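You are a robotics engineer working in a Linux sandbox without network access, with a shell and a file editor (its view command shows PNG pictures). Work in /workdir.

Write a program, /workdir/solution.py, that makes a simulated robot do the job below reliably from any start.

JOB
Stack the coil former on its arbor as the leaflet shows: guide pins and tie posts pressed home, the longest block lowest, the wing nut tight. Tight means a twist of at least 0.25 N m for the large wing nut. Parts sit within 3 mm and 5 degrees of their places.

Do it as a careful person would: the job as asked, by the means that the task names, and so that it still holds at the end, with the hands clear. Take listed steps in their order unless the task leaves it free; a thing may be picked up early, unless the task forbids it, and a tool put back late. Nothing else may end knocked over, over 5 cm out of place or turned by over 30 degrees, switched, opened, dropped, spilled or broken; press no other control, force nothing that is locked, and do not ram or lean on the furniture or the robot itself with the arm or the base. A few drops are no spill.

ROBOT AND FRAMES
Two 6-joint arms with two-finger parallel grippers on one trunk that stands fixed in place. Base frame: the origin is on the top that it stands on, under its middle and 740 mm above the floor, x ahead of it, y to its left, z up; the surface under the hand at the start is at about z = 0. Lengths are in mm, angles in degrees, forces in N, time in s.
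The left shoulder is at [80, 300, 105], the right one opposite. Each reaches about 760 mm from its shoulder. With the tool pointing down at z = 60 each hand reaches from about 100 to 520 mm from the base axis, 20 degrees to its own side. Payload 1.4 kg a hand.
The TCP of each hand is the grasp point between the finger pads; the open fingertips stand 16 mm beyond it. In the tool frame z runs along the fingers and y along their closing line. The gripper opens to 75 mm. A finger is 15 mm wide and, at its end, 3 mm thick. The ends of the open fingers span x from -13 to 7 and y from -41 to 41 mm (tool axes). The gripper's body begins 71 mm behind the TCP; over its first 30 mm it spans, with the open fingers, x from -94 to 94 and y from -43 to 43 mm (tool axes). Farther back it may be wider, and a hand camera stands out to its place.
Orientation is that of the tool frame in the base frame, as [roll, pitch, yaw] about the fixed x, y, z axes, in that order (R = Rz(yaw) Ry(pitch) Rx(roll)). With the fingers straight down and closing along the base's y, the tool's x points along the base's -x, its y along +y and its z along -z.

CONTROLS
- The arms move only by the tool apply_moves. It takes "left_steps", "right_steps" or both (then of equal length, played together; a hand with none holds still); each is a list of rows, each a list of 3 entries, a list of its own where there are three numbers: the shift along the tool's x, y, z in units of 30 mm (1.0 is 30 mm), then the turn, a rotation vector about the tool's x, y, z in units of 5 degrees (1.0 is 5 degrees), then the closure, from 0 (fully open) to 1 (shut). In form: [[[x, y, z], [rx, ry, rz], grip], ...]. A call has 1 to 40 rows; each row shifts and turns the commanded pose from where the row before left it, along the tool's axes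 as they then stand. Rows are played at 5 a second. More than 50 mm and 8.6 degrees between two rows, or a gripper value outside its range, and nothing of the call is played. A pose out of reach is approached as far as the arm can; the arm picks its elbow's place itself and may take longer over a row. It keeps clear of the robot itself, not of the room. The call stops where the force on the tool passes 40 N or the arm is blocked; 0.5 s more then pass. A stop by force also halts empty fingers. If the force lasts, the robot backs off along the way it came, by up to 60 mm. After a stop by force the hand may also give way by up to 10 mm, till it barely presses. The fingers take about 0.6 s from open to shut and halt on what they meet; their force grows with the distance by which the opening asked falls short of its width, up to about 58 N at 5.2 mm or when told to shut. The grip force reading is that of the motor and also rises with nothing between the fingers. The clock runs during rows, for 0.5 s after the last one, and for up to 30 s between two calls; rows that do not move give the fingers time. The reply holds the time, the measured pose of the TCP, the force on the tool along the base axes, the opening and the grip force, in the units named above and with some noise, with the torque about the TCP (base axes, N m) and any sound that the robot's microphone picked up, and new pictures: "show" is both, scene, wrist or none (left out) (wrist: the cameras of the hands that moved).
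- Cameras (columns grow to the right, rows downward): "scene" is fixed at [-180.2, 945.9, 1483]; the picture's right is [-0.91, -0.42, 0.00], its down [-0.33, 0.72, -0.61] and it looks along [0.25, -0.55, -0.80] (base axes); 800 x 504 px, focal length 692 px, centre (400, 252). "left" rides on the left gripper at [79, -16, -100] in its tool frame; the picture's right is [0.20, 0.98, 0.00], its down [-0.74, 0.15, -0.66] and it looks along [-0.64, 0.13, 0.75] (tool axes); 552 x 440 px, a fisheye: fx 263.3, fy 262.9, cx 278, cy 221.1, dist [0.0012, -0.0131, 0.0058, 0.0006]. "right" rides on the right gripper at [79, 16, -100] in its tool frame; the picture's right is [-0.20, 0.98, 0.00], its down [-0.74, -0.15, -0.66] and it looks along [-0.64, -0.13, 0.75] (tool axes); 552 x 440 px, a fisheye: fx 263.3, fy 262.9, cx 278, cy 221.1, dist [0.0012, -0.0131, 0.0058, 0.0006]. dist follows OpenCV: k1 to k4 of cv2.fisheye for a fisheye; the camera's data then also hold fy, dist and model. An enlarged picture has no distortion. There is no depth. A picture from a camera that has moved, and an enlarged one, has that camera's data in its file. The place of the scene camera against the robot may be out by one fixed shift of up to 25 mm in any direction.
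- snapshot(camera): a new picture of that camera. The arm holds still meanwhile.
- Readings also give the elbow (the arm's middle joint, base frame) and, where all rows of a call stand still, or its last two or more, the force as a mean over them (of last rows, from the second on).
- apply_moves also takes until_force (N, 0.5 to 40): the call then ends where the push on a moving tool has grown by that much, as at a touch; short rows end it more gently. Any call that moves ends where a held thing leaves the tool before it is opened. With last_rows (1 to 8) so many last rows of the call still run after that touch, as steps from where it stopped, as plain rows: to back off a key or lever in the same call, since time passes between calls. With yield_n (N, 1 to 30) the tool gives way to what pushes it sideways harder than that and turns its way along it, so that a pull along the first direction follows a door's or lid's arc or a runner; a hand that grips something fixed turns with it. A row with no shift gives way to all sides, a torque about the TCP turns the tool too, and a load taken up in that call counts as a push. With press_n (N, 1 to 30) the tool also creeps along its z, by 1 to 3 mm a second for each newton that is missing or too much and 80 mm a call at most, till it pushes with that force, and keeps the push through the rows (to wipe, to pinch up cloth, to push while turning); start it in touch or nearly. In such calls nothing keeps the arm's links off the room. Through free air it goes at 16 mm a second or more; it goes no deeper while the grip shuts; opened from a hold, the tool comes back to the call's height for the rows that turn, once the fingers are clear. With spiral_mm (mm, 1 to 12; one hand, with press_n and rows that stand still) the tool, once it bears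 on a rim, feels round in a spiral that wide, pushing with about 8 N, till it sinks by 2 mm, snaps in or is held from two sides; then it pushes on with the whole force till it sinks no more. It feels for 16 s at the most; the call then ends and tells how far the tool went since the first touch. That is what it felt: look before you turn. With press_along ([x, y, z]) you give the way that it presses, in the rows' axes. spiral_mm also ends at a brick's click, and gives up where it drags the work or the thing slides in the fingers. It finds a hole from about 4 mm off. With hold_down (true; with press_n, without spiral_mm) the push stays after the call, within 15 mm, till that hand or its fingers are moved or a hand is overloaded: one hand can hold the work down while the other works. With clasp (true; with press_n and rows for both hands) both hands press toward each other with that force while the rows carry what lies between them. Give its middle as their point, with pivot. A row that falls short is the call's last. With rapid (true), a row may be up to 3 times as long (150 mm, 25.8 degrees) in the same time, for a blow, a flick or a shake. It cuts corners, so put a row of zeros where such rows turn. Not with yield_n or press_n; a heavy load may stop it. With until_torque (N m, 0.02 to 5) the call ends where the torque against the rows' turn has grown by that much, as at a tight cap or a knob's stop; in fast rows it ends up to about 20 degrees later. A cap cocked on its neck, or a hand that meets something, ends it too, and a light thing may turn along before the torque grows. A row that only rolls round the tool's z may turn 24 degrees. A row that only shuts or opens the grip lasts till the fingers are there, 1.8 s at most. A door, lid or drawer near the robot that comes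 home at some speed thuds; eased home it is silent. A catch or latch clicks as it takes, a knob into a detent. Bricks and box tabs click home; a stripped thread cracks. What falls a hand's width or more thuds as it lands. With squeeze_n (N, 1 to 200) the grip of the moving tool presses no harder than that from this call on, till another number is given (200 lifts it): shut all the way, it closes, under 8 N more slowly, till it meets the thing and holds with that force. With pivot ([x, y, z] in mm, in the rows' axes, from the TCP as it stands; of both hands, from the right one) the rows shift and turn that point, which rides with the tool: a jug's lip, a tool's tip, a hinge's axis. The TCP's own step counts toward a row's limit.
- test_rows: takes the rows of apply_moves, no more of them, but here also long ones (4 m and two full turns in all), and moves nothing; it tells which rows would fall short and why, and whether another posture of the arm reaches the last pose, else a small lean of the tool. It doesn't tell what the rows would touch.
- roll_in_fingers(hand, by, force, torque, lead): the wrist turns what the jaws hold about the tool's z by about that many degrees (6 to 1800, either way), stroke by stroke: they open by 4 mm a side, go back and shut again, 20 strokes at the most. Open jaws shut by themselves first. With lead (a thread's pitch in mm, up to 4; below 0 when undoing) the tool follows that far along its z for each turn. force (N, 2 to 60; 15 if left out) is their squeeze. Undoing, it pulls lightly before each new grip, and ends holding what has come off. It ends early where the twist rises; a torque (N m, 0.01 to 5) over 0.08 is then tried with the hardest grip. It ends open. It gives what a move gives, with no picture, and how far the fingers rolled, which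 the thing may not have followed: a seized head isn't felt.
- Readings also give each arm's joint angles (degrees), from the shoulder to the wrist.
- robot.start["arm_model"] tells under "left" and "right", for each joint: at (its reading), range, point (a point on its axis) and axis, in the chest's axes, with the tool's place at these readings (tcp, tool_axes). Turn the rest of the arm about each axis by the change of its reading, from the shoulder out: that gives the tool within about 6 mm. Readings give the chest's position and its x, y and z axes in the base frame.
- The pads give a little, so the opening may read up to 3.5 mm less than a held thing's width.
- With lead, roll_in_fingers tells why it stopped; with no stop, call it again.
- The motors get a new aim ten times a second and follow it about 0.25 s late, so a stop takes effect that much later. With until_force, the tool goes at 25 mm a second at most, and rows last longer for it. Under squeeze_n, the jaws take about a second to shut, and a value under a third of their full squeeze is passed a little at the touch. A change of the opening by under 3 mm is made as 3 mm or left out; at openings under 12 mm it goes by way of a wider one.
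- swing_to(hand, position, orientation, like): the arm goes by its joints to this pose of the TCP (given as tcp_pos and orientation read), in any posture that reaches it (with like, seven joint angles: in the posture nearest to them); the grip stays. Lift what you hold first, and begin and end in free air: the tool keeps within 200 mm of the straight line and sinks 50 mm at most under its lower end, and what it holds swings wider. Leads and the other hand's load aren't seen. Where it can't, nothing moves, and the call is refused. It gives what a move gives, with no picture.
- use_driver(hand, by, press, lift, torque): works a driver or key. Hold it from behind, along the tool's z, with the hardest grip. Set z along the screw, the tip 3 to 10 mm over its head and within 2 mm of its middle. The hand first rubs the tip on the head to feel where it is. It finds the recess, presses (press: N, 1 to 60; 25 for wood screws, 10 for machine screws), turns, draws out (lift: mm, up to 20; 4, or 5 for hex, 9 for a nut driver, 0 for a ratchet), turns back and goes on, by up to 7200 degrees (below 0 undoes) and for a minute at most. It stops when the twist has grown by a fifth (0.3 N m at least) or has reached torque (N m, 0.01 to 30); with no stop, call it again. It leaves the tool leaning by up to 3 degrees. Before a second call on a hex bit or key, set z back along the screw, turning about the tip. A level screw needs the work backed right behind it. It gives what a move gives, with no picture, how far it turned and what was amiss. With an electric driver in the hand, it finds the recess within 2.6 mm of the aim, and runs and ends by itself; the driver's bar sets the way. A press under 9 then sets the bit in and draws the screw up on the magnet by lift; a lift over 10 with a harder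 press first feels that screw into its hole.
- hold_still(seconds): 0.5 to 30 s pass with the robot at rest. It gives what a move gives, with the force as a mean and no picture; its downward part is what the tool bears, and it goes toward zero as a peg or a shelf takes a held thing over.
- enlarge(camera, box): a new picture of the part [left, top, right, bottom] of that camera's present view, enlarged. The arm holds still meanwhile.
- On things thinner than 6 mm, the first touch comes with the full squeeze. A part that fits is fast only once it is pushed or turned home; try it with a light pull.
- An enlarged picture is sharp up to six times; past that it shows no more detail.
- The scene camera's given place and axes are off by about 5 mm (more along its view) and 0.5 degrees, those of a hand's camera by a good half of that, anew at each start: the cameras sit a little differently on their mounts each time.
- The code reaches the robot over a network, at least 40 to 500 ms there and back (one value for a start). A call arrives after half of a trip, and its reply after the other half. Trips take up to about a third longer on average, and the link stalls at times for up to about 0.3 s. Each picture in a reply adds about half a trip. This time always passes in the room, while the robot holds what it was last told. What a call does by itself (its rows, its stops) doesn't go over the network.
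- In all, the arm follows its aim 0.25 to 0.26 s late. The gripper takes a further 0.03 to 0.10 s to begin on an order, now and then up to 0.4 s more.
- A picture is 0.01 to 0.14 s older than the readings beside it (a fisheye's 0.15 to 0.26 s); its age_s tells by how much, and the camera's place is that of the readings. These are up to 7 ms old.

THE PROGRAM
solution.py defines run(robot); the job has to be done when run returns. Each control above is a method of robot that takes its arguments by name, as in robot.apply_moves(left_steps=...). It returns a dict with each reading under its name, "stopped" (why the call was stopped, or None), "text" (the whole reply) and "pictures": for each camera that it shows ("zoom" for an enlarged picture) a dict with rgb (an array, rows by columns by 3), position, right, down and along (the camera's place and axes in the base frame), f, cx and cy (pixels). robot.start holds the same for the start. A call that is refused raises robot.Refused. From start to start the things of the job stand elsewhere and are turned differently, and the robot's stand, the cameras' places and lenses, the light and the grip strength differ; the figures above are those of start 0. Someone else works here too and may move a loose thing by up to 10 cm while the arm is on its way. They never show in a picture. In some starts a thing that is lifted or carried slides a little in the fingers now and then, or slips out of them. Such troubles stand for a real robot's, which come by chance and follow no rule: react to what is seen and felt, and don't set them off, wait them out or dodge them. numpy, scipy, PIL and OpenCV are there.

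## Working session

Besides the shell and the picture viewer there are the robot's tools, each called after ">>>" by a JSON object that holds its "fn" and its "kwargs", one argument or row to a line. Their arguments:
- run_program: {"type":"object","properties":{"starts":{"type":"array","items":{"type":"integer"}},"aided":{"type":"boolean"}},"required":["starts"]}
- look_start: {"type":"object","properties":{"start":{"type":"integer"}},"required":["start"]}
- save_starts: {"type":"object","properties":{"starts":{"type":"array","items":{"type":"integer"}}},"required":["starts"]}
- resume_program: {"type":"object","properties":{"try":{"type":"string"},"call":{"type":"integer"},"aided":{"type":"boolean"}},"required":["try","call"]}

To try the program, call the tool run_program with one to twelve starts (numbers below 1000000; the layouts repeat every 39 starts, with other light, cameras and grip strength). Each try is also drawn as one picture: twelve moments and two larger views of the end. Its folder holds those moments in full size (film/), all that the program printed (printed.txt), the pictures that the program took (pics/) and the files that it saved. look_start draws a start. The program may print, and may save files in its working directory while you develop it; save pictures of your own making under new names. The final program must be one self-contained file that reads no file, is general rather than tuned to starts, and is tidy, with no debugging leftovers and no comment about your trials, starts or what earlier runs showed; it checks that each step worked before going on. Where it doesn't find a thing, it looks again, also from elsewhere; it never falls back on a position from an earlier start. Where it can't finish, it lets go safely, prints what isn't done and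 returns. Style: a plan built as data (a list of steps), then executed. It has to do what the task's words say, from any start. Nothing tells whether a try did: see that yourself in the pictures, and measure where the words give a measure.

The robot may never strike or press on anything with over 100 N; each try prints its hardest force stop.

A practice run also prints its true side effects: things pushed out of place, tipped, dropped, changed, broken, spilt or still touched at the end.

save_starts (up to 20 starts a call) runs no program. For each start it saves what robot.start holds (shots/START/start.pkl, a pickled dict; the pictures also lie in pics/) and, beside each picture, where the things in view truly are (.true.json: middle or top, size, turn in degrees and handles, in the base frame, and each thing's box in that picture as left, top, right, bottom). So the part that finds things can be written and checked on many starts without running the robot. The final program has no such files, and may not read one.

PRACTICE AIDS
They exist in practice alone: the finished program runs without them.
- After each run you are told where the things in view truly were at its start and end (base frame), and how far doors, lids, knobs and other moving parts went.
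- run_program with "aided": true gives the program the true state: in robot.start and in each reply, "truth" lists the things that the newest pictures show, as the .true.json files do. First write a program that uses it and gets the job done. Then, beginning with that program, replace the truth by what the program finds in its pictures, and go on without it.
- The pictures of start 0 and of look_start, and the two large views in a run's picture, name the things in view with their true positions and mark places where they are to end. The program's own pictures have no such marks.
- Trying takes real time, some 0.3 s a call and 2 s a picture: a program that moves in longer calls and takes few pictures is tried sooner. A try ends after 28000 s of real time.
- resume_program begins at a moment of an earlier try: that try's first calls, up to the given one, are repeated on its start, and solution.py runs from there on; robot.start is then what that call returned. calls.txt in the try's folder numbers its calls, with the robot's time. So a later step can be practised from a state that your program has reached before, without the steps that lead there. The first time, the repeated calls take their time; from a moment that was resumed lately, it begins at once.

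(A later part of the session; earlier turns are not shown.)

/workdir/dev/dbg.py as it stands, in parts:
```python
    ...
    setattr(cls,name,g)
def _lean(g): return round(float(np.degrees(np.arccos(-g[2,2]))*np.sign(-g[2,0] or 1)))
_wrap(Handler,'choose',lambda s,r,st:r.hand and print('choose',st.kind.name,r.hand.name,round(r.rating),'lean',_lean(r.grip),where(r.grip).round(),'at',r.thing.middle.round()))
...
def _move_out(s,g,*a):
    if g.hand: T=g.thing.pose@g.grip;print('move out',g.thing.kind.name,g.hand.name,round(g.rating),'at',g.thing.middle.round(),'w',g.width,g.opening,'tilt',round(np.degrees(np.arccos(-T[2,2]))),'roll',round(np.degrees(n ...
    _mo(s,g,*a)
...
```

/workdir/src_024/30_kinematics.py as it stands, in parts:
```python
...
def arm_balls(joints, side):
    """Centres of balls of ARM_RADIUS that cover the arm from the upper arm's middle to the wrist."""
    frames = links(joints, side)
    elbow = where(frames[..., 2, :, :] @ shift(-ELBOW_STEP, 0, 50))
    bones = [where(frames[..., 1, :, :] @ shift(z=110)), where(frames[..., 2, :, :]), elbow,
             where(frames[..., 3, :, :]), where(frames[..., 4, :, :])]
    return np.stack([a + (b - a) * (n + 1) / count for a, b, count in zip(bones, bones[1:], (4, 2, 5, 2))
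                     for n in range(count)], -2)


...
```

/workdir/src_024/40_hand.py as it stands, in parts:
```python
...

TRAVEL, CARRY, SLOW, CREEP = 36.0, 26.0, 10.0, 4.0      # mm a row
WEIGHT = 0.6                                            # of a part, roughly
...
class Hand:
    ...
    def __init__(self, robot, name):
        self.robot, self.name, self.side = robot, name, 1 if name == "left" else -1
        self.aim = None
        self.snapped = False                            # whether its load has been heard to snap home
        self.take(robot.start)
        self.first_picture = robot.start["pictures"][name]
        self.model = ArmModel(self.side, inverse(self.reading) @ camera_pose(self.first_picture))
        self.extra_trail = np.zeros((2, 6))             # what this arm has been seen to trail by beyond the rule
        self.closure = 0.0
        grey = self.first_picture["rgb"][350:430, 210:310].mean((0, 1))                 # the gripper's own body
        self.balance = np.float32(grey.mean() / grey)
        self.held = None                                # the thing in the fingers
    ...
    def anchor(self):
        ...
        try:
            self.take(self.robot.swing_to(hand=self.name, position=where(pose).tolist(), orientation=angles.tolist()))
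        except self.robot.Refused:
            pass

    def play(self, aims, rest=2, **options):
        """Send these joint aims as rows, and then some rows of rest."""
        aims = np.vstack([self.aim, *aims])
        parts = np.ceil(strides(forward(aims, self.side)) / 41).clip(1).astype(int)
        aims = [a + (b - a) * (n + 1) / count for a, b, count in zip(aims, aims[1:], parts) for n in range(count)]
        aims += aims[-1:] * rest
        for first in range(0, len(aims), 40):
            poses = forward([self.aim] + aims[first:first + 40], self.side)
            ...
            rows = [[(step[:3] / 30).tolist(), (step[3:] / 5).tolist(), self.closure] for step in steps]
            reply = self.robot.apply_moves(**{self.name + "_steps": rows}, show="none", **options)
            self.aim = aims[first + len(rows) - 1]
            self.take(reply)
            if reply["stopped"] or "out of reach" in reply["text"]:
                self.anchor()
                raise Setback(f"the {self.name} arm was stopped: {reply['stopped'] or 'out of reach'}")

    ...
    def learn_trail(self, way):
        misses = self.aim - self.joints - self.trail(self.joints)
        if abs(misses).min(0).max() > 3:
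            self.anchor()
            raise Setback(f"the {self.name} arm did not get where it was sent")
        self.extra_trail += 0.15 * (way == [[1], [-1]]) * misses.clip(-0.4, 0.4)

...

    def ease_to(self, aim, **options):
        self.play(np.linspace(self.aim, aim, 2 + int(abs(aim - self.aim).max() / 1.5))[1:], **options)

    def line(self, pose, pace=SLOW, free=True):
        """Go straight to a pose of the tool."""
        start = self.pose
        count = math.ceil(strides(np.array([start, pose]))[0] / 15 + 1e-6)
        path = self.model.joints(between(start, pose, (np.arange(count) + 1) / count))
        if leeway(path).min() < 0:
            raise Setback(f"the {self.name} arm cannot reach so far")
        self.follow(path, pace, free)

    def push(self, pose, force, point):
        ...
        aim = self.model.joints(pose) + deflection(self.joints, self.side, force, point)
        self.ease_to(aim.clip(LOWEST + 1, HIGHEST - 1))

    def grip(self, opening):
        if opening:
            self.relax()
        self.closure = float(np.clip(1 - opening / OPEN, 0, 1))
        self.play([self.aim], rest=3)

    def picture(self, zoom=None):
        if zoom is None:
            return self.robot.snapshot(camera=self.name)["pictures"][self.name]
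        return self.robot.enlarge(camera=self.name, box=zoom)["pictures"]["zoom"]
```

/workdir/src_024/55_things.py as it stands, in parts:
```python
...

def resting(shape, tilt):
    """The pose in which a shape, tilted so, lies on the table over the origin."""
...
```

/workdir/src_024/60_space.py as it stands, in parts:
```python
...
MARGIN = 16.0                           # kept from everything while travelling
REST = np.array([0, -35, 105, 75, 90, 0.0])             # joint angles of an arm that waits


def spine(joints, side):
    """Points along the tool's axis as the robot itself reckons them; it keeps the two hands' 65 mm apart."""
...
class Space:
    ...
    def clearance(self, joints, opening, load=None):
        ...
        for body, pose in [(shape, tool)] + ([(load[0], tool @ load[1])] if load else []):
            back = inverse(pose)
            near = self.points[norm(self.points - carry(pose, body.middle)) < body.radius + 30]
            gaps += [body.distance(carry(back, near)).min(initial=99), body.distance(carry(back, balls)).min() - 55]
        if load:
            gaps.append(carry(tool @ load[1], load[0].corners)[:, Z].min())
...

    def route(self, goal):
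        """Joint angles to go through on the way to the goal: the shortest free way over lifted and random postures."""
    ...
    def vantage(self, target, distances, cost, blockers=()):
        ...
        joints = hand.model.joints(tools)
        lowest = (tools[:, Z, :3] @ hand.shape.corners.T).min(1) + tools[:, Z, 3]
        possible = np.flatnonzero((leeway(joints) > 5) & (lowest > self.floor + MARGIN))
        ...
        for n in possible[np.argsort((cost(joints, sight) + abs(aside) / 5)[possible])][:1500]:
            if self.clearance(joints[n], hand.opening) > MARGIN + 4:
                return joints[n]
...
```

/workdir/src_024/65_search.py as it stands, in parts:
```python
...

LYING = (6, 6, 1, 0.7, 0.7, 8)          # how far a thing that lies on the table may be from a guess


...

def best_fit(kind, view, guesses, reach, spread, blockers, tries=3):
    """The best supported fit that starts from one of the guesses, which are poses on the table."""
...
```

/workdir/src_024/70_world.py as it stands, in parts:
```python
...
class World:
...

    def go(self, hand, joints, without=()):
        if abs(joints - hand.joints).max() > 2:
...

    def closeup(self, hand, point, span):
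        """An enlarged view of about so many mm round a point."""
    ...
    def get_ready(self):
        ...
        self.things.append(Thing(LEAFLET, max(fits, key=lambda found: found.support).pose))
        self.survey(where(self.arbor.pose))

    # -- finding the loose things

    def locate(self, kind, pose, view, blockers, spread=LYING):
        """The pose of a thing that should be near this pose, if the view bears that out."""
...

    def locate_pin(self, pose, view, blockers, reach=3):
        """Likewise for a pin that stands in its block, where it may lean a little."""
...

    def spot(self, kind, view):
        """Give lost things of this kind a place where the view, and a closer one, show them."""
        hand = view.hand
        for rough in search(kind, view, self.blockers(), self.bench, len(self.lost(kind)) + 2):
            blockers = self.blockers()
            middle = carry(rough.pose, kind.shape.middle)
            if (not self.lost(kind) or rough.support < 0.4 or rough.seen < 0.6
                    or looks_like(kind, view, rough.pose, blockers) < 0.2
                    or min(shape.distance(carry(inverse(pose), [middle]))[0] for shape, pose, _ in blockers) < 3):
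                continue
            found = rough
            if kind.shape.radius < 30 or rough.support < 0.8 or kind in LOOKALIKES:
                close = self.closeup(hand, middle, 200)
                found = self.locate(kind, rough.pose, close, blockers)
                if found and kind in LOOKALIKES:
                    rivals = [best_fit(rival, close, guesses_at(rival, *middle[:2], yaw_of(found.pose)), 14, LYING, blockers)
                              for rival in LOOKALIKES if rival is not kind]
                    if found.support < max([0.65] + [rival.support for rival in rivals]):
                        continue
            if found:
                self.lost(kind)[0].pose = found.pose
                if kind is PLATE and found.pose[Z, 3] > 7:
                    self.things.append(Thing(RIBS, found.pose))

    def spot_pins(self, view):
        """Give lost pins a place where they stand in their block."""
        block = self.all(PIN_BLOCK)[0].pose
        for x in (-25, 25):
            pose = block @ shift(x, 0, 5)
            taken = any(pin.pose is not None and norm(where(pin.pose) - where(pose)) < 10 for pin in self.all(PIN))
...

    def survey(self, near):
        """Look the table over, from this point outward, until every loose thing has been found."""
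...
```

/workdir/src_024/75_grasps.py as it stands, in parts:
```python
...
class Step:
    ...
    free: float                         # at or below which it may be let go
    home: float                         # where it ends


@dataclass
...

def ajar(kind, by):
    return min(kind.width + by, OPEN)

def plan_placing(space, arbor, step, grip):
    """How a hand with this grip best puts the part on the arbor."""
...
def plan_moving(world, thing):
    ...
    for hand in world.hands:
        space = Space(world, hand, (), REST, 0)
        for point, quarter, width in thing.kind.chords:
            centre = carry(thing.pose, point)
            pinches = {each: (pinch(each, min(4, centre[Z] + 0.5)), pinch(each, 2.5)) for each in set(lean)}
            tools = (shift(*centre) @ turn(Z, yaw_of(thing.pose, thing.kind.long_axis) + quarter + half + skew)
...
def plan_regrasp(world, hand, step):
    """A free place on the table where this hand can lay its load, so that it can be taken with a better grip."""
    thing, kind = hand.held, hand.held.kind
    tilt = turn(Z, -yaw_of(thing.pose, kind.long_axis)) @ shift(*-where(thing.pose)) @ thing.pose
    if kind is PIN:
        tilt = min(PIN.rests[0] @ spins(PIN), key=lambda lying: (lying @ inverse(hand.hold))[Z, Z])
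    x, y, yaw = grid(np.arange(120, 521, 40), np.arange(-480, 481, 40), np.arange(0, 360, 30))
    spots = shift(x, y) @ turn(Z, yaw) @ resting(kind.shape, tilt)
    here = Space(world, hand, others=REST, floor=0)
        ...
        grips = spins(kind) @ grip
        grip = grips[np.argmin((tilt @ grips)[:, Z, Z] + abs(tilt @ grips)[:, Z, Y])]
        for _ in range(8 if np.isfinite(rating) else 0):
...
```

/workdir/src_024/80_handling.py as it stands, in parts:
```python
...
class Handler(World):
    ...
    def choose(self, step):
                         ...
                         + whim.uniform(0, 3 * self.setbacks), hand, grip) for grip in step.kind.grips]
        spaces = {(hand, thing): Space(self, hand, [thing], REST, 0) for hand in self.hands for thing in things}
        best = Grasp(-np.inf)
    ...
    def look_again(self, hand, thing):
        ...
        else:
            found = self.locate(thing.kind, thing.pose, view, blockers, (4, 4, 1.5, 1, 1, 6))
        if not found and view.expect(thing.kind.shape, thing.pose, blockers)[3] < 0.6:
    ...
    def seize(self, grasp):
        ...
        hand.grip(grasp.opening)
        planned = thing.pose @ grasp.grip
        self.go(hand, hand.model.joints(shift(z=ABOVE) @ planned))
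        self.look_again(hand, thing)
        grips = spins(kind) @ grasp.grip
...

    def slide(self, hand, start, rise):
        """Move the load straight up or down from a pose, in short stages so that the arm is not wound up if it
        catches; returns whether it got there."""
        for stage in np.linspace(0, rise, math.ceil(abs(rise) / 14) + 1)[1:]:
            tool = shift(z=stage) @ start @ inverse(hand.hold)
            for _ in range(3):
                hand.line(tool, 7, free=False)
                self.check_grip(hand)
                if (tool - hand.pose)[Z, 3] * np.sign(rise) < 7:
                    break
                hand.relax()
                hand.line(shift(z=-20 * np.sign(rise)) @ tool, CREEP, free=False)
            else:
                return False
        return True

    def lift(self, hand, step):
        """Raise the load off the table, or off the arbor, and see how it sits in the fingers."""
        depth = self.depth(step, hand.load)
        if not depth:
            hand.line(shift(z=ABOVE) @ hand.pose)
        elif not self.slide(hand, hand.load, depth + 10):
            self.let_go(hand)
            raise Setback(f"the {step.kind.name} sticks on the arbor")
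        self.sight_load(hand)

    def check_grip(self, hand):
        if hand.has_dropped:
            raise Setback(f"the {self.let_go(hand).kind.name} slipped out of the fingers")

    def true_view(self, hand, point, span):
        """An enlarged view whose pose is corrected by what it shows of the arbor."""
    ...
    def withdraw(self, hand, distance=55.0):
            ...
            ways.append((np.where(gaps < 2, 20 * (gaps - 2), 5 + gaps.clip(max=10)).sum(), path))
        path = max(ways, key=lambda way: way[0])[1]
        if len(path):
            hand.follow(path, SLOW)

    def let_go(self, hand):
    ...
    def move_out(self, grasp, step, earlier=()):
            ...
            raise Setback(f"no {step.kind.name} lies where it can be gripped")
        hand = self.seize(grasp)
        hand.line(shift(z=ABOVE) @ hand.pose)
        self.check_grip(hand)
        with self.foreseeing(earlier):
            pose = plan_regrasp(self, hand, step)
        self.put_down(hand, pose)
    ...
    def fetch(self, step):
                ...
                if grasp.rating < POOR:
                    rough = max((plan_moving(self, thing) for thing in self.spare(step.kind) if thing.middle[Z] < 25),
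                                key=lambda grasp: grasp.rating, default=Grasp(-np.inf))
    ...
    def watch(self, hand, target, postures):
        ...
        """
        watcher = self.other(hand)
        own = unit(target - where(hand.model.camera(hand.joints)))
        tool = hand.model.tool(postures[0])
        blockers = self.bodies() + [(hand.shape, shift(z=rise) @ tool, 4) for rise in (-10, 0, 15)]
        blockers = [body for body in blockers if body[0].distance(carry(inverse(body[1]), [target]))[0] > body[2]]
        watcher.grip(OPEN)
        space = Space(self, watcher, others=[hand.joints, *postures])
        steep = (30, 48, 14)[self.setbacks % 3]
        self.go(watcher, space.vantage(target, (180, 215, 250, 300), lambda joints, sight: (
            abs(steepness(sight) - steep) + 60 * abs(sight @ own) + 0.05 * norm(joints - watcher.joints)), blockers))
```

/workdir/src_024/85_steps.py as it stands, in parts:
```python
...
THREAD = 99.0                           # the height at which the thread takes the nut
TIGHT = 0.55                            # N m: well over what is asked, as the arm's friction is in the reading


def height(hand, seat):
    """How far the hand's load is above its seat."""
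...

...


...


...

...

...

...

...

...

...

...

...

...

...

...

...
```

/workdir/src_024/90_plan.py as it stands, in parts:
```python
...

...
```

```bash
cd /workdir; cat dev/sub.py; cat > tmp/ed.py <<'E'
import sys;sys.path.insert(0,'dev')
from sub import sub
f='src/40_hand.py'
sub(f,'''        self.aim = None
        self.snapped''','''        self.aim = None
        self.anchored = False                           # whether the aim is known to be the robot's commanded pose
        self.barred = []                                # postures on the way to which the arm was stopped
        self.snapped''')
sub(f,'''        self.closure = 0.0
''','''        self.closure = 0.0
        self.grip_is_due = False                        # whether the closure has yet to be sent
''')
sub(f,'''        try:
            self.take(self.robot.swing_to(hand=self.name, position=where(pose).tolist(), orientation=angles.tolist()))
        except self.robot.Refused:
            pass
''','''        self.anchored = False
        with contextlib.suppress(self.robot.Refused):
            self.take(self.robot.swing_to(hand=self.name, position=where(pose).tolist(), orientation=angles.tolist()))
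            self.anchored = True

    def call(self, control, **arguments):
        try:
            return getattr(self.robot, control)(**arguments)
        except self.robot.Refused as refusal:
            raise Setback(f"{control} was refused: {refusal}") from refusal
''')
sub(f,'''        """Send these joint aims as rows, and then some rows of rest."""
        aims = np.vstack([self.aim, *aims])
        parts = np.ceil(strides(forward(aims, self.side)) / 41).clip(1).astype(int)
        aims = [a + (b - a) * (n + 1) / count for a, b, count in zip(aims, aims[1:], parts) for n in range(count)]
        aims += aims[-1:] * rest
''','''        """Send these joint aims as rows, after the grip if that is due, and then some rows of rest."""
        aims = np.vstack([self.aim, *aims])
        parts = np.ceil(strides(forward(aims, self.side)) / (123 if options.get("rapid") else 41)).clip(1).astype(int)
        aims = [a + (b - a) * (n + 1) / count for a, b, count in zip(aims, aims[1:], parts) for n in range(count)]
        aims = [self.aim] * self.grip_is_due + aims + aims[-1:] * rest
''')
sub(f,'''            reply = self.robot.apply_moves(**{self.name + "_steps": rows}, show="none", **options)
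            self.aim = aims[first + len(rows) - 1]
            self.take(reply)
            if reply["stopped"] or "out of reach" in reply["text"]:
                self.anchor()
''','''            reply = self.call("apply_moves", **{self.name + "_steps": rows}, show="none", **options)
            self.aim, self.grip_is_due = aims[first + len(rows) - 1], False
            self.take(reply)
            if "out of reach" in reply["text"]:
                self.barred.append(aims[-1])
            if reply["stopped"] or "out of reach" in reply["text"]:
                self.anchor()
''')
sub(f,'''        if abs(misses).min(0).max() > 3:
            self.anchor()
''','''        if abs(misses).min(0).max() > 3:
            self.barred.append(self.aim)
            self.anchor()
''')
sub(f,'''    def line(self, pose, pace=SLOW, free=True):
        """Go straight to a pose of the tool."""
        start = self.pose
        count = math.ceil(strides(np.array([start, pose]))[0] / 15 + 1e-6)
        path = self.model.joints(between(start, pose, (np.arange(count) + 1) / count))
        if leeway(path).min() < 0:
            raise Setback(f"the {self.name} arm cannot reach so far")
        self.follow(path, pace, free)
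''','''    def line(self, *poses, pace=SLOW, **options):
        """Go straight from one pose of the tool to the next."""
        poses = np.array([self.pose, *poses])
        path = self.model.joints(np.vstack([between(a, b, np.linspace(0, 1, 2 + int(length / 15))[1:])
                                            for a, b, length in zip(poses, poses[1:], strides(poses))]))
        if leeway(path).min() < 0:
            raise Setback(f"the {self.name} arm cannot reach so far")
        self.follow(path, pace, **options)
''')
sub(f,'''        self.ease_to(aim.clip(LOWEST + 1, HIGHEST - 1))

    def grip(self, opening):
        if opening:
            self.relax()
        self.closure = float(np.clip(1 - opening / OPEN, 0, 1))
        self.play([self.aim], rest=3)

    def picture(self, zoom=None):
        if zoom is None:
            return self.robot.snapshot(camera=self.name)["pictures"][self.name]
        return self.robot.enlarge(camera=self.name, box=zoom)["pictures"]["zoom"]
''','''        self.ease_to(aim.clip(LOWEST + 1, HIGHEST - 1))

    def prepare_grip(self, opening):
        """Have the fingers go to this opening as the next move begins."""
        closure = float(np.clip(1 - opening / OPEN, 0, 1))
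        if closure != self.closure:
            if opening:
                self.relax()
            self.closure, self.opening, self.grip_is_due = closure, max(self.opening, opening), True

    def grip(self, opening):
        self.prepare_grip(opening)
        self.play([self.aim], rest=1)

    def picture(self, zoom=None):
        if zoom is None:
            return self.call("snapshot", camera=self.name)["pictures"][self.name]
        return self.call("enlarge", camera=self.name, box=zoom)["pictures"]["zoom"]
''')
sub(f,'''    def ease_to(self, aim, **options):
        self.play(np.linspace(self.aim, aim, 2 + int(abs(aim - self.aim).max() / 1.5))[1:], **options)
''','''    def ease_to(self, aim):
        self.play(np.linspace(self.aim, aim, 2 + int(abs(aim - self.aim).max() / 2.5))[1:], rest=1)
''')
f='src/30_kinematics.py'
sub(f,'''    """Centres of balls of ARM_RADIUS that cover the arm from the upper arm's middle to the wrist."""
    frames = links(joints, side)
    elbow = where(frames[..., 2, :, :] @ shift(-ELBOW_STEP, 0, 50))
    bones = [where(frames[..., 1, :, :] @ shift(z=110)), where(frames[..., 2, :, :]), elbow,
             where(frames[..., 3, :, :]), where(frames[..., 4, :, :])]
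    return np.stack([a + (b - a) * (n + 1) / count for a, b, count in zip(bones, bones[1:], (4, 2, 5, 2))
                     for n in range(count)], -2)
''','''    """Centres of balls of ARM_RADIUS that cover the arm from the shoulder to the wrist; eight for the upper arm."""
    frames = links(joints, side)
    shoulder, elbow, wrist, hand = (where(frames[..., n, :, :]) for n in (1, 2, 3, 4))
    bones = [shoulder, shoulder, elbow, where(frames[..., 2, :, :] @ shift(-ELBOW_STEP, 0, 50)), wrist, hand]
    return np.stack([a + (b - a) * (n + 1) / count for a, b, count in zip(bones, bones[1:], (1, 7, 2, 5, 2))
                     for n in range(count)], -2)
''')
f='src/60_space.py'
s=open(f).read()
a=s.index('def spine');b=s.index('    def route')
s=s[:a]+'''MAST = where(shift(-15, 0, np.arange(30, 800, 40)))
FEET = np.vstack([box((30, 90), side * np.arange(205, 400, 38), (0,)) for side in (1, -1)] + [box((60,), (-300, 300), (50,))])


class Space:
    """What one hand has to keep clear of, with the other arm as it stands or at each of the given joint angles."""

    def __init__(self, world, hand, without=(), others=None, floor=None):
        self.hand, self.bench = hand, world.bench
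        self.floor = world.floor if floor is None else floor
        other = world.other(hand)
        others = np.atleast_2d(other.joints if others is None else others)
        carried = np.vstack([other.shape.cloud] + ([carry(other.hold, other.held.kind.shape.cloud)] if other.held else []))
        points = np.vstack([carry(pose, shape.cloud) for shape, pose, _ in world.bodies(without)]
                           + [carry(tool, carried) for tool in other.model.tool(others)])
        self.points = points[points[:, Z] > (floor or 0) + 4]
        self.tall = points[points[:, Z] > 28][::3]
        self.balls = np.vstack([*arm_balls(others, other.side), MAST])
        self.other_as_read = np.vstack([carry(tool, gripper(OPEN, other.side).cloud[::6]) for tool in forward(others, other.side)])

    def clearance(self, joints, opening, load=None):
        """The smallest gap round the arm at these joint angles; a load is (shape, pose in the tool frame)."""
        hand = self.hand
        tool = hand.model.tool(joints)
        shape = gripper(round(opening), hand.side)
        corners = carry(tool, shape.corners)
        arm = arm_balls(joints, hand.side)
        body, arm = np.vstack([self.balls, FEET, arm[:8]]), arm[4:]
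        heights = corners[:, Z] - self.floor
        gaps = [np.where(shape.corners[:, Z] > 0, 8 + 3 * heights, heights - 2).min(),     # fingertips may graze
                arm[:, Z].min() - ARM_RADIUS - self.floor, self.bench[1, X] - corners[:, X].max(),
                min(corners[:, Y].min(), arm[:, Y].min() - ARM_RADIUS) - self.bench[0, Y],
                cdist(arm, self.tall).min(initial=999) - ARM_RADIUS, cdist(arm, self.balls).min() - 2 * ARM_RADIUS - 10]
        for piece, pose in [(shape, tool)] + ([(load[0], tool @ load[1])] if load else []):
            back = inverse(pose)
            near = self.points[norm(self.points - carry(pose, piece.middle)) < piece.radius + 30]
            gaps += [piece.distance(carry(back, near)).min(initial=99), piece.distance(carry(back, body)).min() - 45]
        if load:
            gaps.append(carry(tool @ load[1], load[0].corners)[:, Z].min())
        return min(*gaps, self.allowance(joints, body))

    def allowance(self, joints, body):
        """The gap to where the robot would itself stop the hand, which it reckons as open and by its readings."""
        shape, back = gripper(OPEN, self.hand.side), inverse(forward(joints, self.hand.side))
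        return min(shape.distance(carry(back, body)).min() - 55, shape.distance(carry(back, self.other_as_read)).min() - 25,
                   *(3 * abs(joints - posture).max() - 12 for posture in self.hand.barred))

'''+s[b:]
s=s.replace('REST = np.array([0, -35, 105, 75, 90, 0.0])             # joint angles of an arm that waits\n\n\nMAST','REST = np.array([0, -35, 105, 75, 90, 0.0])             # joint angles of an arm that waits\nMAST')
open(f,'w').write(s)
sub(f,'''        lowest = (tools[:, Z, :3] @ hand.shape.corners.T).min(1) + tools[:, Z, 3]''','''        lowest = (tools[:, Z, :3] @ gripper(OPEN, hand.side).corners.T).min(1) + tools[:, Z, 3]''')
sub(f,'''            back = inverse(pose)
            possible = possible[~shape.hides(carry(back, target), carry(back, eyes[possible]), grow)]
''','''            back = inverse(pose)
            if shape.distance(carry(back, [target]))[0] > grow:
                possible = possible[~shape.hides(carry(back, target), carry(back, eyes[possible]), grow)]
''')
sub(f,'''            if self.clearance(joints[n], hand.opening) > MARGIN + 4:''','''            if self.clearance(joints[n], OPEN) > MARGIN + 4:''')
E
python3 tmp/ed.py; grep -n "CREEP\|\.line(\|\.grip(" src/*.py | grep -v "^src/40" | cut -c1-150
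```

```text
def sub(f,a,b,n=1):
    f='/workdir/'+f;s=open(f).read();assert a in s,(f,a);open(f,'w').write(s.replace(a,b) if n==0 else s.replace(a,b,n))
src/80_handling.py:77:        hand.grip(grasp.opening)
src/80_handling.py:86:        hand.line(shift(z=14) @ tool)
src/80_handling.py:88:            hand.line(tool, CREEP)
src/80_handling.py:91:        hand.grip(0)
src/80_handling.py:93:            hand.grip(grasp.opening)
src/80_handling.py:94:            hand.line(shift(z=ABOVE) @ tool)
src/80_handling.py:105:                hand.line(tool, 7, free=False)
src/80_handling.py:110:                hand.line(shift(z=-20 * np.sign(rise)) @ tool, CREEP, free=False)
src/80_handling.py:119:            hand.line(shift(z=ABOVE) @ hand.pose)
src/80_handling.py:174:        hand.grip(min(hand.opening + 14, OPEN))
src/80_handling.py:182:        hand.line(shift(z=8) @ tool)
src/80_handling.py:183:        hand.line(shift(z=-2) @ tool, CREEP, free=False)
src/80_handling.py:185:        hand.line(shift(z=ABOVE) @ tool)
src/80_handling.py:193:        hand.line(shift(z=ABOVE) @ hand.pose)
src/80_handling.py:243:        watcher.grip(OPEN)
src/85_steps.py:62:            hand.line(holding_at(hand, seat, rim + 7))
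src/85_steps.py:63:            hand.line(holding_at(hand, seat, rim + 3), CREEP)
src/85_steps.py:65:            hand.line(holding_at(hand, seat, rim - depth - 3), CREEP, free=False)
src/85_steps.py:141:        hand.line(holding_at(hand, placing.seat, max(placing.low, THREAD + 1)), CREEP, free=False)
src/85_steps.py:150:        hand.grip(OPEN)
src/85_steps.py:162:            hand.grip(min(hand.opening + 14, OPEN))
src/85_steps.py:211:        hand.grip(66)
src/85_steps.py:213:        hand.line(about(axis, 90, level) @ tool)
src/85_steps.py:219:            hand.grip(0)
src/85_steps.py:227:            hand.grip(66)
```

```bash
cd /workdir; cat > tmp/ed.py <<'E'
import sys;sys.path.insert(0,'dev')
from sub import sub
def block(f,a,b,new):
    s=open(f).read();i=s.index(a);j=s.index(b,i) if b else len(s);open(f,'w').write(s[:i]+new+s[j:])
f='src/65_search.py'
sub(f,'''LYING = (6, 6, 1, 0.7, 0.7, 8)          # how far a thing that lies on the table may be from a guess
''','''LYING = (5, 5, 1.2, 0.8, 0.8, 7)        # how far a thing that lies on the table may be from a guess
LEANING = (8, 8, 8, 10, 10, 10)         # and one that has fallen onto something
''')
block(f,'def best_fit',None,'''def best_fit(kind, view, guesses, reach, spreads, blockers, tries=3):
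    """The best supported fit that starts from one of the guesses; a later spread has to fit clearly better."""
    starts, best = [], Fit(np.eye(4), 0.0, 0.0)
    for pose in align(kind.shape, guesses, reach, [view], blockers)[:tries]:
        middle = carry(pose, kind.shape.middle)
        guess = min(guesses, key=lambda guess: 1e4 * abs(guess - pose)[:3, :3].sum()
                    + abs(where(guess - pose) @ unit(carry(guess, kind.shape.middle) - view.eye)))
        slide = (middle - view.eye) * (carry(guess, kind.shape.middle) - middle)[Z] / (middle - view.eye)[Z]
        starts.append((shift(*slide) @ pose, shift(*middle + slide)))
    for n, spread in enumerate(spreads):
        found = max((fit(kind.shape, *start, spread, [view], blockers) for start in starts),
                    key=lambda found: found.support, default=best)
        if found.support > best.support + 0.12 * n:
            best = found
        if best.support > 0.7:
            break
    return best


def guesses_at(kind, place, yaw=None):
    """Poses of a thing that lies on this place, turned about so or in any way."""
    if yaw is None or kind is NUT:
        yaws = range(0, kind.period, 15)
    else:
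        yaws = [yaw + half + off for half in range(0, kind.period, 180) for off in (-7, 0, 7)]
    return [shift(*place) @ turn(Z, each) @ rest for rest in kind.rests for each in yaws]


def face_height(kind):
    """The height above the table of what a camera mostly sees of a lying thing."""
    top = carry(kind.rests[0], kind.shape.hulls[0].points)[:, Z].max()
    return top if kind.rests[0][Z, Z] > 0.9 else top / 2


def search(kind, view, blockers, bench, count, spread=LYING):
    """Fits for the likeliest places of this kind on the bare table; at most so many places are tried."""
    for x, y, yaw in itertools.islice(blobs(kind, view, view.cover(blockers), face_height(kind), bench), count):
        yield best_fit(kind, view, guesses_at(kind, (x, y), yaw), 12, [spread], blockers)


def search_fallen(kind, view, blockers, bench, below):
    """Fits for a thing that may also lie on the tray or on other things: below where it fell, or by its colour."""
    points = np.vstack([carry(pose, shape.cloud) for shape, pose, _ in blockers])
    cover = view.cover([body for body in blockers if body[0] is not RIBS.shape])
    coloured = itertools.islice(blobs(kind, view, cover, face_height(kind), bench), 2)
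    for *place, reach in [(*below[:2], 45), *((x, y, 25) for x, y, _ in coloured)]:
        heights = points[(norm(points[:, :2] - place) < kind.shape.radius) & (points[:, Z] < 55), Z]
        levels = np.unique(np.percentile([0, *heights], (0, 70, 100)) // 4.5) * 4.5
        ray = (view.eye - (*place, 0)) / view.eye[Z]
        guesses = [guess for level in levels for guess in guesses_at(kind, (*place, 0) + level * ray)]
        yield best_fit(kind, view, guesses, reach, [LYING, LEANING], blockers, 5)


''')
f='src/70_world.py'
block(f,'    def go(self','    def closeup','''    def go(self, hand, joints, opening=None):
        """Take a free way to these joint angles, first setting the fingers to the opening if one is given."""
        if opening:
            hand.prepare_grip(opening)
        if abs(joints - hand.joints).max() > 2:
            hand.follow(Space(self, hand).route(joints), CARRY if hand.held else TRAVEL)
        elif hand.grip_is_due:
            hand.play([hand.aim])
        if not hand.anchored:
            hand.anchor()

    def look_at(self, hand, target, distances, cost, blockers=()):
        self.go(hand, Space(self, hand).vantage(np.asarray(target, float), distances, cost, blockers), OPEN)
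        return View(hand, hand.picture())

''')
block(f,'    def locate(self','    def locate_pin','''    def locate(self, kind, pose, view, blockers, reaches=(6,)):
        """The fit for a thing that should be near this pose, if the view bears that out."""
        middle = shift(*carry(pose, kind.shape.middle))
        guesses = [middle @ turn(Z, by) @ inverse(middle) @ pose for by in (-5, 0, 5)]
        if kind is NUT:
            guesses += guesses_at(kind, (*where(middle)[:2], bottom(kind, pose)))
        spreads = [LYING] if self.last_seen is None else [LYING, LEANING]
        found = max((best_fit(kind, view, guesses, reach, spreads, blockers, 6 if kind is NUT else 2) for reach in reaches),
                    key=lambda found: found.support)
        if found.support > 0.55 and found.seen > 0.5 and looks_like(kind, view, found.pose, blockers) > 0.2:
            return found
        return None

''')
block(f,'    def spot(self','    def spot_pins','''    def spot(self, kind, view):
        """Give lost things of this kind a place where the view, and a closer one, show them."""
        fallen = self.last_seen is not None
        candidates = search(kind, view, self.blockers(), self.bench, len(self.lost(kind)) + 2)
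        if fallen:
            candidates = itertools.chain(candidates, search_fallen(kind, view, self.blockers(), self.bench, self.last_seen))
        for found in candidates:
            blockers = self.blockers()
            middle = carry(found.pose, kind.shape.middle)
            gap = min(shape.distance(carry(inverse(pose), [middle]))[0] for shape, pose, _ in blockers)
            if (found.support < 0.4 or found.seen < 0.6 or gap < (0.5 if fallen else 3)
                    or looks_like(kind, view, found.pose, blockers) < 0.2):
                continue
            if kind.shape.radius < 30 or found.support < 0.8 or kind in LOOKALIKES or fallen:
                close = self.closeup(view.hand, middle, 200)
                found = self.locate(kind, found.pose, close, blockers)
                if found and kind in LOOKALIKES:
                    rivals = [best_fit(rival, close, guesses_at(rival, middle[:2], yaw_of(found.pose)), 14, [LYING], blockers)
                              for rival in LOOKALIKES if rival is not kind]
                    if found.support < max([0.65] + [rival.support for rival in rivals]):
                        continue
            if found:
                self.lost(kind)[0].pose = found.pose
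                if kind is PLATE and found.pose[Z, 3] > 7 and not fallen:
                    self.things.append(Thing(RIBS, found.pose))
                if not self.lost(kind):
                    return

''')
block(f,'    def survey(self',None,'''    def survey(self, near, radius, steep):
        """Look the table over, down at this angle and outward from a point, until every loose thing has been found."""
        x, y = grid(*(np.arange(low + 30, high - 20, 40) for low, high in self.bench.T))
        cells = np.column_stack([x, y, np.full(len(x), 10)])
        reach = np.min([norm(cells - arm_base(side)) for side in (1, -1)], 0)
        tall = [body for body in self.bodies() if carry(body[1], body[0].corners)[:, Z].max() > 32]
        room = np.min([shape.distance(carry(inverse(pose), cells + (0, 0, up))) for shape, pose, _ in tall for up in (0, 30)], 0)
        cells = cells[(reach > 90) & (reach < 680) & (cells[:, X] > 20) & (room > 5) & (norm((cells - near)[:, :2]) < radius)]
        unseen = np.ones(len(cells), bool)
        while unseen.any() and any(self.lost(kind) for kind in LOOSE):
            crowd = (cdist(cells, cells[unseen]) < 170).sum(1)
            best = np.argmax(np.where(unseen, np.sqrt(crowd) - norm((cells - near)[:, :2]) / 90, -np.inf))
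            hand = self.hands[int(cells[best, Y] < 0)]
            unseen &= norm(cells - cells[best]) > 50
            try:
                self.floor = TALLEST
                self.go(self.other(hand), REST)
                view = self.look_at(hand, cells[best], (260, 300, 340, 380, 420), lambda joints, sight: (
                    abs(steepness(sight) - steep) + 0.1 * norm(joints - hand.joints)), tall)
            except Setback:
                continue
            finally:
                self.floor = LOWEST_FLIGHT
            for kind in LOOSE:
                if kind is PIN and not self.lost(PIN_BLOCK):
                    self.spot_pins(view)
                if self.lost(kind) and (kind is not PIN or self.last_seen is not None):
                    self.spot(kind, view)
            ring = cells[:, None] + [(40, 0, 0), (-40, 0, 0), (0, 40, 0), (0, -40, 0)]
            clear = view.shows(ring.reshape(-1, 3), []).reshape(-1, 4).all(1)
            unseen &= ~(clear & view.shows(cells, tall) & (unit(view.eye - cells)[:, Z] > 0.65))

    def find_lost(self):
        """Search round where something was last seen, farther with each setback, or else the whole table."""
        for n, steep in enumerate(np.roll((62, 50, 72), -(self.setbacks // 2))):
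            if self.last_seen is None:
                self.survey(where(self.arbor.pose), np.inf, steep)
            else:
                self.survey(self.last_seen, 100 if n else 150 * self.setbacks, steep)
            if len(self.lost(PIN)) == LOOSE[PIN] and n < 2:
                self.all(PIN_BLOCK)[0].pose = self.all(POST_BLOCK)[0].pose = None


''')
sub(f,"        self.survey(where(self.arbor.pose))\n\n    # -- finding","        self.find_lost()\n\n    # -- finding")
sub('src/55_things.py','''def resting(shape, tilt):''','''def bottom(kind, pose):
    return carry(pose, kind.shape.corners)[:, Z].min()


def resting(shape, tilt):''')
f='src/75_grasps.py'
sub(f,'''    home: float                         # where it ends
''','''    home: float                         # where it ends
    slack: float                        # how much higher it may be seen and still count as there
''')
sub(f,'''def plan_placing(''','''def picking_space(world, hand, thing, without=()):
    """The room for taking a thing up; what it lies on counts as the floor."""
    level = bottom(thing.kind, thing.pose)
    stands = thing.kind.long_axis == Z and thing.pose[Z, Z] > 0.9 or level > 25
    return Space(world, hand, without, REST, 0 if stands else min(level, 0.85 * level))


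def plan_placing(''')
sub(f,"        space = Space(world, hand, (), REST, 0)\n        for point","        space = picking_space(world, hand, thing)\n        for point")
sub(f,"min(4, centre[Z] + 0.5)","min(4, centre[Z] - space.floor + 0.5)")
sub(f,'''    thing, kind = hand.held, hand.held.kind
    tilt = turn(Z, -yaw_of(thing.pose, kind.long_axis)) @ shift(*-where(thing.pose)) @ thing.pose
    if kind is PIN:
        tilt = min(PIN.rests[0] @ spins(PIN), key=lambda lying: (lying @ inverse(hand.hold))[Z, Z])
''','''    kind = hand.held.kind
    rests = np.vstack([rest @ (turn(Z, (0, 180)) if kind is NUT else spins(kind)) for rest in kind.rests])
    tilt = resting(kind.shape, rests[most_upright(rests @ inverse(hand.hold))])
    tilt = shift(z=max(-carry(tilt @ inverse(hand.hold), hand.shape.corners)[:, Z].min(), 0)) @ tilt
''')
sub(f,"turn(Z, yaw) @ resting(kind.shape, tilt)","turn(Z, yaw) @ tilt")
sub(f,"        grip = grips[np.argmin((tilt @ grips)[:, Z, Z] + abs(tilt @ grips)[:, Z, Y])]","        grip = grips[most_upright(tilt @ grips)]")
sub(f,'''def ajar(''','''def most_upright(tools):
    """Which of these tool poses points down most, with the fingers most level."""
    return np.argmin(tools[:, Z, Z] + 2 * abs(tools[:, Z, Y]))


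def ajar(''')
f='src/80_handling.py'
sub(f,"Space(self, hand, [thing], REST, 0) for hand in","picking_space(self, hand, thing, [thing]) for hand in")
sub(f,"view, blockers, (4, 4, 1.5, 1, 1, 6))","view, blockers, (6, 18))")
sub(f,'''        hand.grip(grasp.opening)
        planned = thing.pose @ grasp.grip
        self.go(hand, hand.model.joints(shift(z=ABOVE) @ planned))
''','''        planned = thing.pose @ grasp.grip
        self.go(hand, hand.model.joints(shift(z=ABOVE) @ planned), grasp.opening)
''')
sub(f,'''        hand.line(shift(z=14) @ tool)
        for _ in range(2):
            hand.line(tool, CREEP)
            if norm(where(hand.pose) - where(tool)) < 1.5:
                break
        hand.grip(0)
        if not grasp.width - 4.5 < hand.opening < (grasp.width + grasp.opening) / 2:
            hand.grip(grasp.opening)
''','''        hand.line(shift(z=20) @ tool, tool, pace=GENTLE)
        if norm(where(hand.pose) - where(tool)) > 1.8:
            hand.line(tool)
        hand.grip(0)
        if not grasp.width - 4.5 < hand.opening < (grasp.width + grasp.opening) / 2:
            hand.prepare_grip(grasp.opening)
''')
block(f,'    def slide(','    def true_view','''    def slide(self, hand, start, rise):
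        """Move the load straight up or down from a pose, in stages so that the arm is not wound up if it catches;
        returns whether it got there."""
        for stage in np.linspace(0, rise, math.ceil(abs(rise) / 22) + 1)[1:]:
            tool = shift(z=stage) @ start @ inverse(hand.hold)
            for _ in range(3):
                hand.line(tool, pace=GENTLE, free=False, rest=0)
                self.check_grip(hand)
                if (tool - hand.pose)[Z, 3] * np.sign(rise) < 7:
                    break
                hand.relax()
                hand.line(shift(z=-28 * np.sign(rise)) @ tool, pace=GENTLE, free=False, rest=0)
            else:
                return False
        return True

    def lift(self, hand, step):
        """Raise the load off the table, or off the arbor, and see how it sits in the fingers."""
        depth = self.depth(step, hand.load)
        if depth and not self.slide(hand, hand.load, depth + 10):
            self.let_go(hand)
            raise Setback(f"the {step.kind.name} sticks on the arbor")
        if bottom(step.kind, hand.load) < 35:
            hand.line(shift(z=ABOVE) @ hand.pose)
        self.sight_load(hand)

    def check_grip(self, hand):
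        if hand.has_dropped:
            raise Setback(f"the {hand.held.kind.name} slipped out of the fingers")

''')
sub(f,"        hand.grip(min(hand.opening + 14, OPEN))\n        return thing","        hand.prepare_grip(min(hand.opening + 14, OPEN))\n        return thing")
sub(f,'''        path = max(ways, key=lambda way: way[0])[1]
        if len(path):
            hand.follow(path, SLOW)
''','''        hand.follow([hand.joints, *max(ways, key=lambda way: way[0])[1]], SLOW)
''')
sub(f,'''        hand.line(shift(z=8) @ tool)
        hand.line(shift(z=-2) @ tool, CREEP, free=False)
''','''        hand.line(shift(z=-2) @ tool, pace=GENTLE, free=False)
''')
sub(f,"for thing in self.spare(step.kind) if thing.middle[Z] < 25),","for thing in self.spare(step.kind) if thing.middle[Z] < 40),")
sub(f,'''                hand = self.seize(grasp)
                self.lift(hand, step)
            elif self.depth(step, hand.load):
                self.lift(hand, step)
''','''                hand = self.seize(grasp)
            self.lift(hand, step)
''')
block(f,'        watcher = self.other(hand)',None,'''        watcher = self.other(hand)
        tool = hand.model.tool(postures[0])
        own = np.cross(tool[:3, Y], (0, 0, 1))
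        blockers = self.bodies() + [(hand.shape, shift(z=rise) @ tool, 4) for rise in (-10, 0, 15)]
        space = Space(self, watcher, others=[hand.joints, *postures])
        steep = (30, 48, 14)[self.setbacks % 3]
        self.go(watcher, space.vantage(target, (180, 215, 250, 300), lambda joints, sight: (
            abs(steepness(sight) - steep) + 50 * abs(sight @ own) + 0.05 * norm(joints - watcher.joints)), blockers), OPEN)


''')
sub('src/40_hand.py',"TRAVEL, CARRY, SLOW, CREEP = 36.0, 26.0, 10.0, 4.0      # mm a row","TRAVEL, CARRY, SLOW, GENTLE = 36.0, 26.0, 10.0, 6.5     # mm a row")
f='src/85_steps.py'
sub(f,'''TIGHT = 0.55                            # N m: well over what is asked, as the arm's friction is in the reading
''','''TIGHT = 0.55                            # N m: well over what is asked, as the arm's friction is in the reading
PITCH = 1.5
ROUND_WINGS = 66.0                      # the opening with which the fingers pass round the nut
''')
sub(f,'''def bear_down(hand, seat, force):
    hand.push(holding_at(hand, seat, height(hand, seat) - min(force, 2)), (0, 0, -force), where(seat))
''','''def dip(hand, seat, rim, depth, sway):
    """Lift the load clear of a rim and lower it so far past it.  The wrist sways first, which frees sticking joints."""
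    tools = holding_at(hand, seat, rim + np.array([10, 3, -depth]))
    axis = joint_axes(links(hand.joints, hand.side), hand.side)[4] @ tools[0, :3, :3]
    hand.line(tools[0] @ twist([0, 0, 0, *sway * axis]), *tools[1:], pace=GENTLE, free=False, rest=1)
''')
sub(f,'''    hand.follow(hand.model.joints(tools), radius / 3, free=False, strain=strain)
    bear_down(hand, seat, 0)
''','''    hand.follow(hand.model.joints(tools), radius / 2.5, free=False, strain=strain, rest=0)
    hand.push(holding_at(hand, seat, height(hand, seat)), (0, 0, 0), where(seat))
''')
block(f,'    def enter(','    def sight_seated','''    def enter_hole(self, hand, seat):
        """Lower a pin or a post into the mouth of its hole; where it catches, rub it in, or lift it and aim anew."""
        for attempt in range(6):
            dip(hand, seat, 0, 5, 3 * (-1) ** attempt)
            self.sight_load(hand, watched=True)
            if attempt % 2 and not is_past(hand, seat, -1.5):
                rub(hand, seat, 3)
                self.sight_load(hand, watched=True)
            if hand.snapped or is_past(hand, seat, -1.5):
                return
        raise Setback(f"the {hand.held.kind.name} does not go into its hole")

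    def pass_rim(self, hand, seat, rim):
        """Lower the load over the end of the shaft or of the pins; where it catches, lift it and aim anew."""
        whim = np.random.default_rng(self.setbacks)
        for attempt in range(10):
            dip(hand, seat @ shift(*whim.normal(0, 0.1 * attempt, 2)), rim, 11, 3 * (-1) ** attempt * (rim == SHAFT))
            self.check_grip(hand)
            if height(hand, seat) > rim - 6 and attempt % 4 == 3:
                rub(hand, seat, 3)
            if height(hand, seat) < rim - 6:
                return
            if attempt % 2 == 0:
                dip(hand, seat, rim, -2.5, 0)
                self.sight_load(hand, watched=True)
        raise Setback(f"the {hand.held.kind.name} does not go on")

''')
block(f,'    def is_home(','    def press_in','''    def is_home(self, thing, seat, step, start, enough=0.4):
        """Whether a part that was let go at the height start now sits where it should."""
        heights = np.arange(step.home - 2, max(start, step.home) + 3, 2.5)
        thing.placed = self.sight_seated(thing, seat, heights, self.hands, enough) < step.home + step.slack
        if thing.placed and thing.kind is not NUT:
            thing.pose = shift(z=step.home) @ seat
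        return thing.placed

    def leave(self, hand, step, seat):
        """Let the load go; unless it has snapped home, see that it has sunk to its place."""
        thing, start = hand.held, height(hand, seat)
        self.let_go(hand).pose = shift(z=step.home) @ seat
        thing.placed = hand.snapped
        self.withdraw(hand)
        if not thing.placed and not self.is_home(thing, seat, step, start):
            raise Setback(f"the {step.kind.name} sits too high")

''')
sub(f,"self.enter(hand, placing.seat, step.rim, 1.5)","self.enter_hole(hand, placing.seat)")
sub(f,"(7, 14, 20, 27, 34)","(9, 18, 26, 34)")
block(f,'    def stack(','    def inspect_seat','''    def stack(self, step):
        """Thread a part over the shaft, and over the guide pins if it goes so low, and lower it to its place."""
        hand, placing = self.present(step)
        for rim in (SHAFT, PIN_TOPS):
            if rim > step.home:
                self.pass_rim(hand, placing.seat, rim)
        level = height(hand, placing.seat)
        if level > placing.low + 3:
            self.slide(hand, shift(z=level) @ placing.seat, placing.low + 1 - level)
        self.leave(hand, step, placing.seat)

''')
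block(f,'    def inspect_seat','    def plan_turning','''    def inspect_seat(self, thing, step):
        """Look from two sides whether a part is on the step's seat; it is lost if it doesn't show there."""
        seat = self.arbor.pose @ shift(step.x)
        target = carry(seat, (0, 0, step.home + 2 * step.kind.shape.middle[Z] + 2))
        thing.pose, self.last_seen = None, target
        for hand in self.hands:
            self.go(hand, REST)
        for hand in self.hands:
            with contextlib.suppress(Setback):
                self.go(hand, Space(self, hand).vantage(target, (220, 260, 300), lambda joints, sight: (
                    abs(steepness(sight) - 25 - 5 * self.setbacks) + 0.05 * norm(joints - REST)), self.bodies()), OPEN)
        with contextlib.suppress(Setback):
            self.is_home(thing, seat, step, step.rim, enough=0.5)

    def free(self, hand):
        """Get an empty hand away from whatever it is round or next to."""
        if hand.closure == 1:
            hand.prepare_grip(min(hand.opening + 14, OPEN))
        if Space(self, hand, floor=0).clearance(hand.joints, hand.opening) < 8:
            self.withdraw(hand)

    def recover(self, step):
        """After a setback: ease the arms, get the empty hands clear, and find out where the step's parts are."""
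        for hand in self.hands:
            hand.relax()
            if hand.has_dropped:
                self.mislay(self.let_go(hand))
            if not hand.held:
                self.free(hand)
        hand = self.holder()
        if hand:
            if self.setbacks % (6 if step.kind is PIN else 3) == 0 and not self.depth(step, hand.load):
                self.put_down(hand, plan_regrasp(self, hand, step))
            return
        doubtful = [thing for thing in self.spare(step.kind) if self.depth(step, thing.pose)]
        if self.last_seen is not None and norm((self.last_seen - carry(self.arbor.pose, (step.x, 0, 0)))[:2]) < 30:
            doubtful += self.lost(step.kind)
        if doubtful:
            self.inspect_seat(doubtful[0], step)
        if self.lost(step.kind):
            self.find_lost()

''')
sub(f,"grid([-5, 30, 65, 100], ","grid([-20, 20, 60, 100], ")
sub(f,"best_way(tools, moves, 66,","best_way(tools, moves, ROUND_WINGS,")
block(f,'    def screw_down','    def retire','''    def screw_down(self, step):
        """Turn the nut tight in strokes of a quarter turn, gripping its neck and its wings' tips by turns."""
        nut, axis = self.all(NUT)[0], self.arbor.pose
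        hand, tool, heading = self.plan_turning(nut, step)
        level, stalls = min((inverse(axis) @ nut.pose)[Z, 3], THREAD), 0
        sweep = lambda start, end: hand.model.joints(about(axis, np.linspace(start, end, 10)[1:], level) @ tool)
        self.go(self.other(hand), REST)
        self.go(hand, hand.model.joints(about(axis, 90, level + 25) @ tool), ROUND_WINGS)
        hand.line(about(axis, 90, level) @ tool)
        for count in range(36):
            start, briskly = 90, level > step.home + 0.9 and not stalls
            if count % 3 == 0 or not briskly:
                change = self.sight_seated(nut, axis, level + np.array([-2, 0, 2]), [hand]) - level
                level += change * (0.3 if abs(change) < 2 else 0.8)
                start = (yaw_of(nut.pose) - heading - 10) % 90 + 10
            if abs(start - 90) > 6:
                hand.follow(sweep(90, start), rest=0)
            hand.prepare_grip(0)
            try:
                hand.follow(sweep(start, 0), 90 if briskly else 14, free=False, rest=0, rapid=briskly, until_torque=0.3)
                end, stalled = 0, abs(hand.torque[Z]) > 0.3
            except Setback:
                end, stalled = yaw_of(hand.pose @ inverse(tool)), True
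            level -= PITCH * (start - end) / 360
            enough = TIGHT - 0.05 * stalls
            while stalled and end > -17 and abs(hand.torque[Z]) < enough:
                hand.follow(sweep(end, end - 3)[-1:], free=False, rest=0)
                end -= 3
            tight = abs(hand.torque[Z]) >= enough and level < step.home + step.slack
            hand.prepare_grip(ROUND_WINGS)
            if tight:
                return self.withdraw(hand)
            stalls += abs(hand.torque[Z]) > 0.3
            if stalls > 4:
                break
            hand.follow(sweep(end, 90), 115, free=False, rest=0, rapid=True)
        raise Setback("the nut does not get tight on the stack")

''')
f='src/90_plan.py'
sub(f,"free=-HOLE_DEPTH, home=-HOLE_DEPTH)","free=-HOLE_DEPTH, home=-HOLE_DEPTH, slack=-math.inf)")
sub(f,"free=max(home, 70), home=home)","free=max(home, 70), home=home, slack=2.5)")
sub(f,"Step(Builder.set_on, NUT, 0, rim=SHAFT, free=112, home=THREAD)","Step(Builder.stack, NUT, 0, rim=SHAFT, free=109, home=THREAD, slack=8)")
sub(f,"free=90, home=90)","free=90, home=90, slack=2.5)")
E
python3 tmp/ed.py; sed -i 's/np.arccos(-T\[2,2\])/np.arccos(np.clip(-T[2,2],-1,1))/; s/np.arccos(-g\[2,2\])/np.arccos(np.clip(-g[2,2],-1,1))/; s/np.arcsin(abs(T\[:3,1\]@g.thing.pose\[:3,g.thing.kind.long_axis\]))/np.arcsin(min(1,abs(T[:3,1]@g.thing.pose[:3,g.thing.kind.long_axis])))/' dev/dbg.py; cat >> dev/sub.py <<'E'
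def block(f,a,b,new):
    f='/workdir/'+f;s=open(f).read();i=s.index(a);j=s.index(b,i) if b else len(s);open(f,'w').write(s[:i]+new+s[j:])
E
export OMP_NUM_THREADS=1; (python3 dev/pl.py 024_start{185,186,187,188,189,190} > tmp/o1 2>&1 &  python3 dev/pl.py 024_start{191,192,193,194,195} > tmp/o2 2>&1; wait); cat tmp/o1 tmp/o2
```

```text
185 r15 r9 l14 r14^21 l18 r22 l20 r16 *l15>l9 r7 *l15>l9 r0 *l15>l7 *l15>r9 *l14>l14 *r10>l18 turn r0 (45s)
186 r13 r7 l14^24 r13 l19 r13 l20 *r15>r20 l5 *r15>r22 *l15>l7 r4 *l14>l9 *l14>r10 *l13>l12 r12 turn r0 (53s)
187 r16 r10 l15 r18 l20 r20 l20 r6 l17 r18 l17 r5 l17 r-5 l5 *l-18>r13 turn r0 (24s)
188 r15 l10 l15 r16 l20 r16 l20 r16 l1 *r-6>r19 *l15>l7 l2 *l14>l11 *r15>r17 l-6 r-2 turn r10 (54s)
024_start189 FileNotFoundError(2, 'No such file or directory')
190 r15 r8 l15 r12 l17 *r4>r12 l18 r16 l18 *r14>r19 *l15>l8 r-5 *l15>l8 r3 *l12>l12 l14 turn r0 (39s)
191 r16 r10 l15 r17 l20 [no yellow block lies where it can be gripped] l20 *r14>r22 l18 r13 l17 r-1 l16 r10 l15 l12 turn r0 (32s)
192 r15 r9 l16 r13 l20 r-1 l19 r17 l18 r20 l14 *l1>r-2 *l15>r9 r10 *r14>l14 r10 turn r350 (54s)
193 r15 r9 *l-17>tie l15 r16 l20 r20 l20 r15 l17 [no blue block lies where it can be gripped] l17 l-4 l17 r10 l9 r10 turn r0 (70s)
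194 r9 l10 *r-3>tie l9 l-6 l13 *r15>l7 l12 l1 l11 l4 l11 *r15>l-9 l10 r14 *l15>l13 r14 turn l300 (57s)
195 r11 r5 *r6>blu l15 r13 l20 r12 l19 r19 l16 l18 l15 *l12>l-3 l17 r9 *l0>l16 r13 turn r0 (60s)
```

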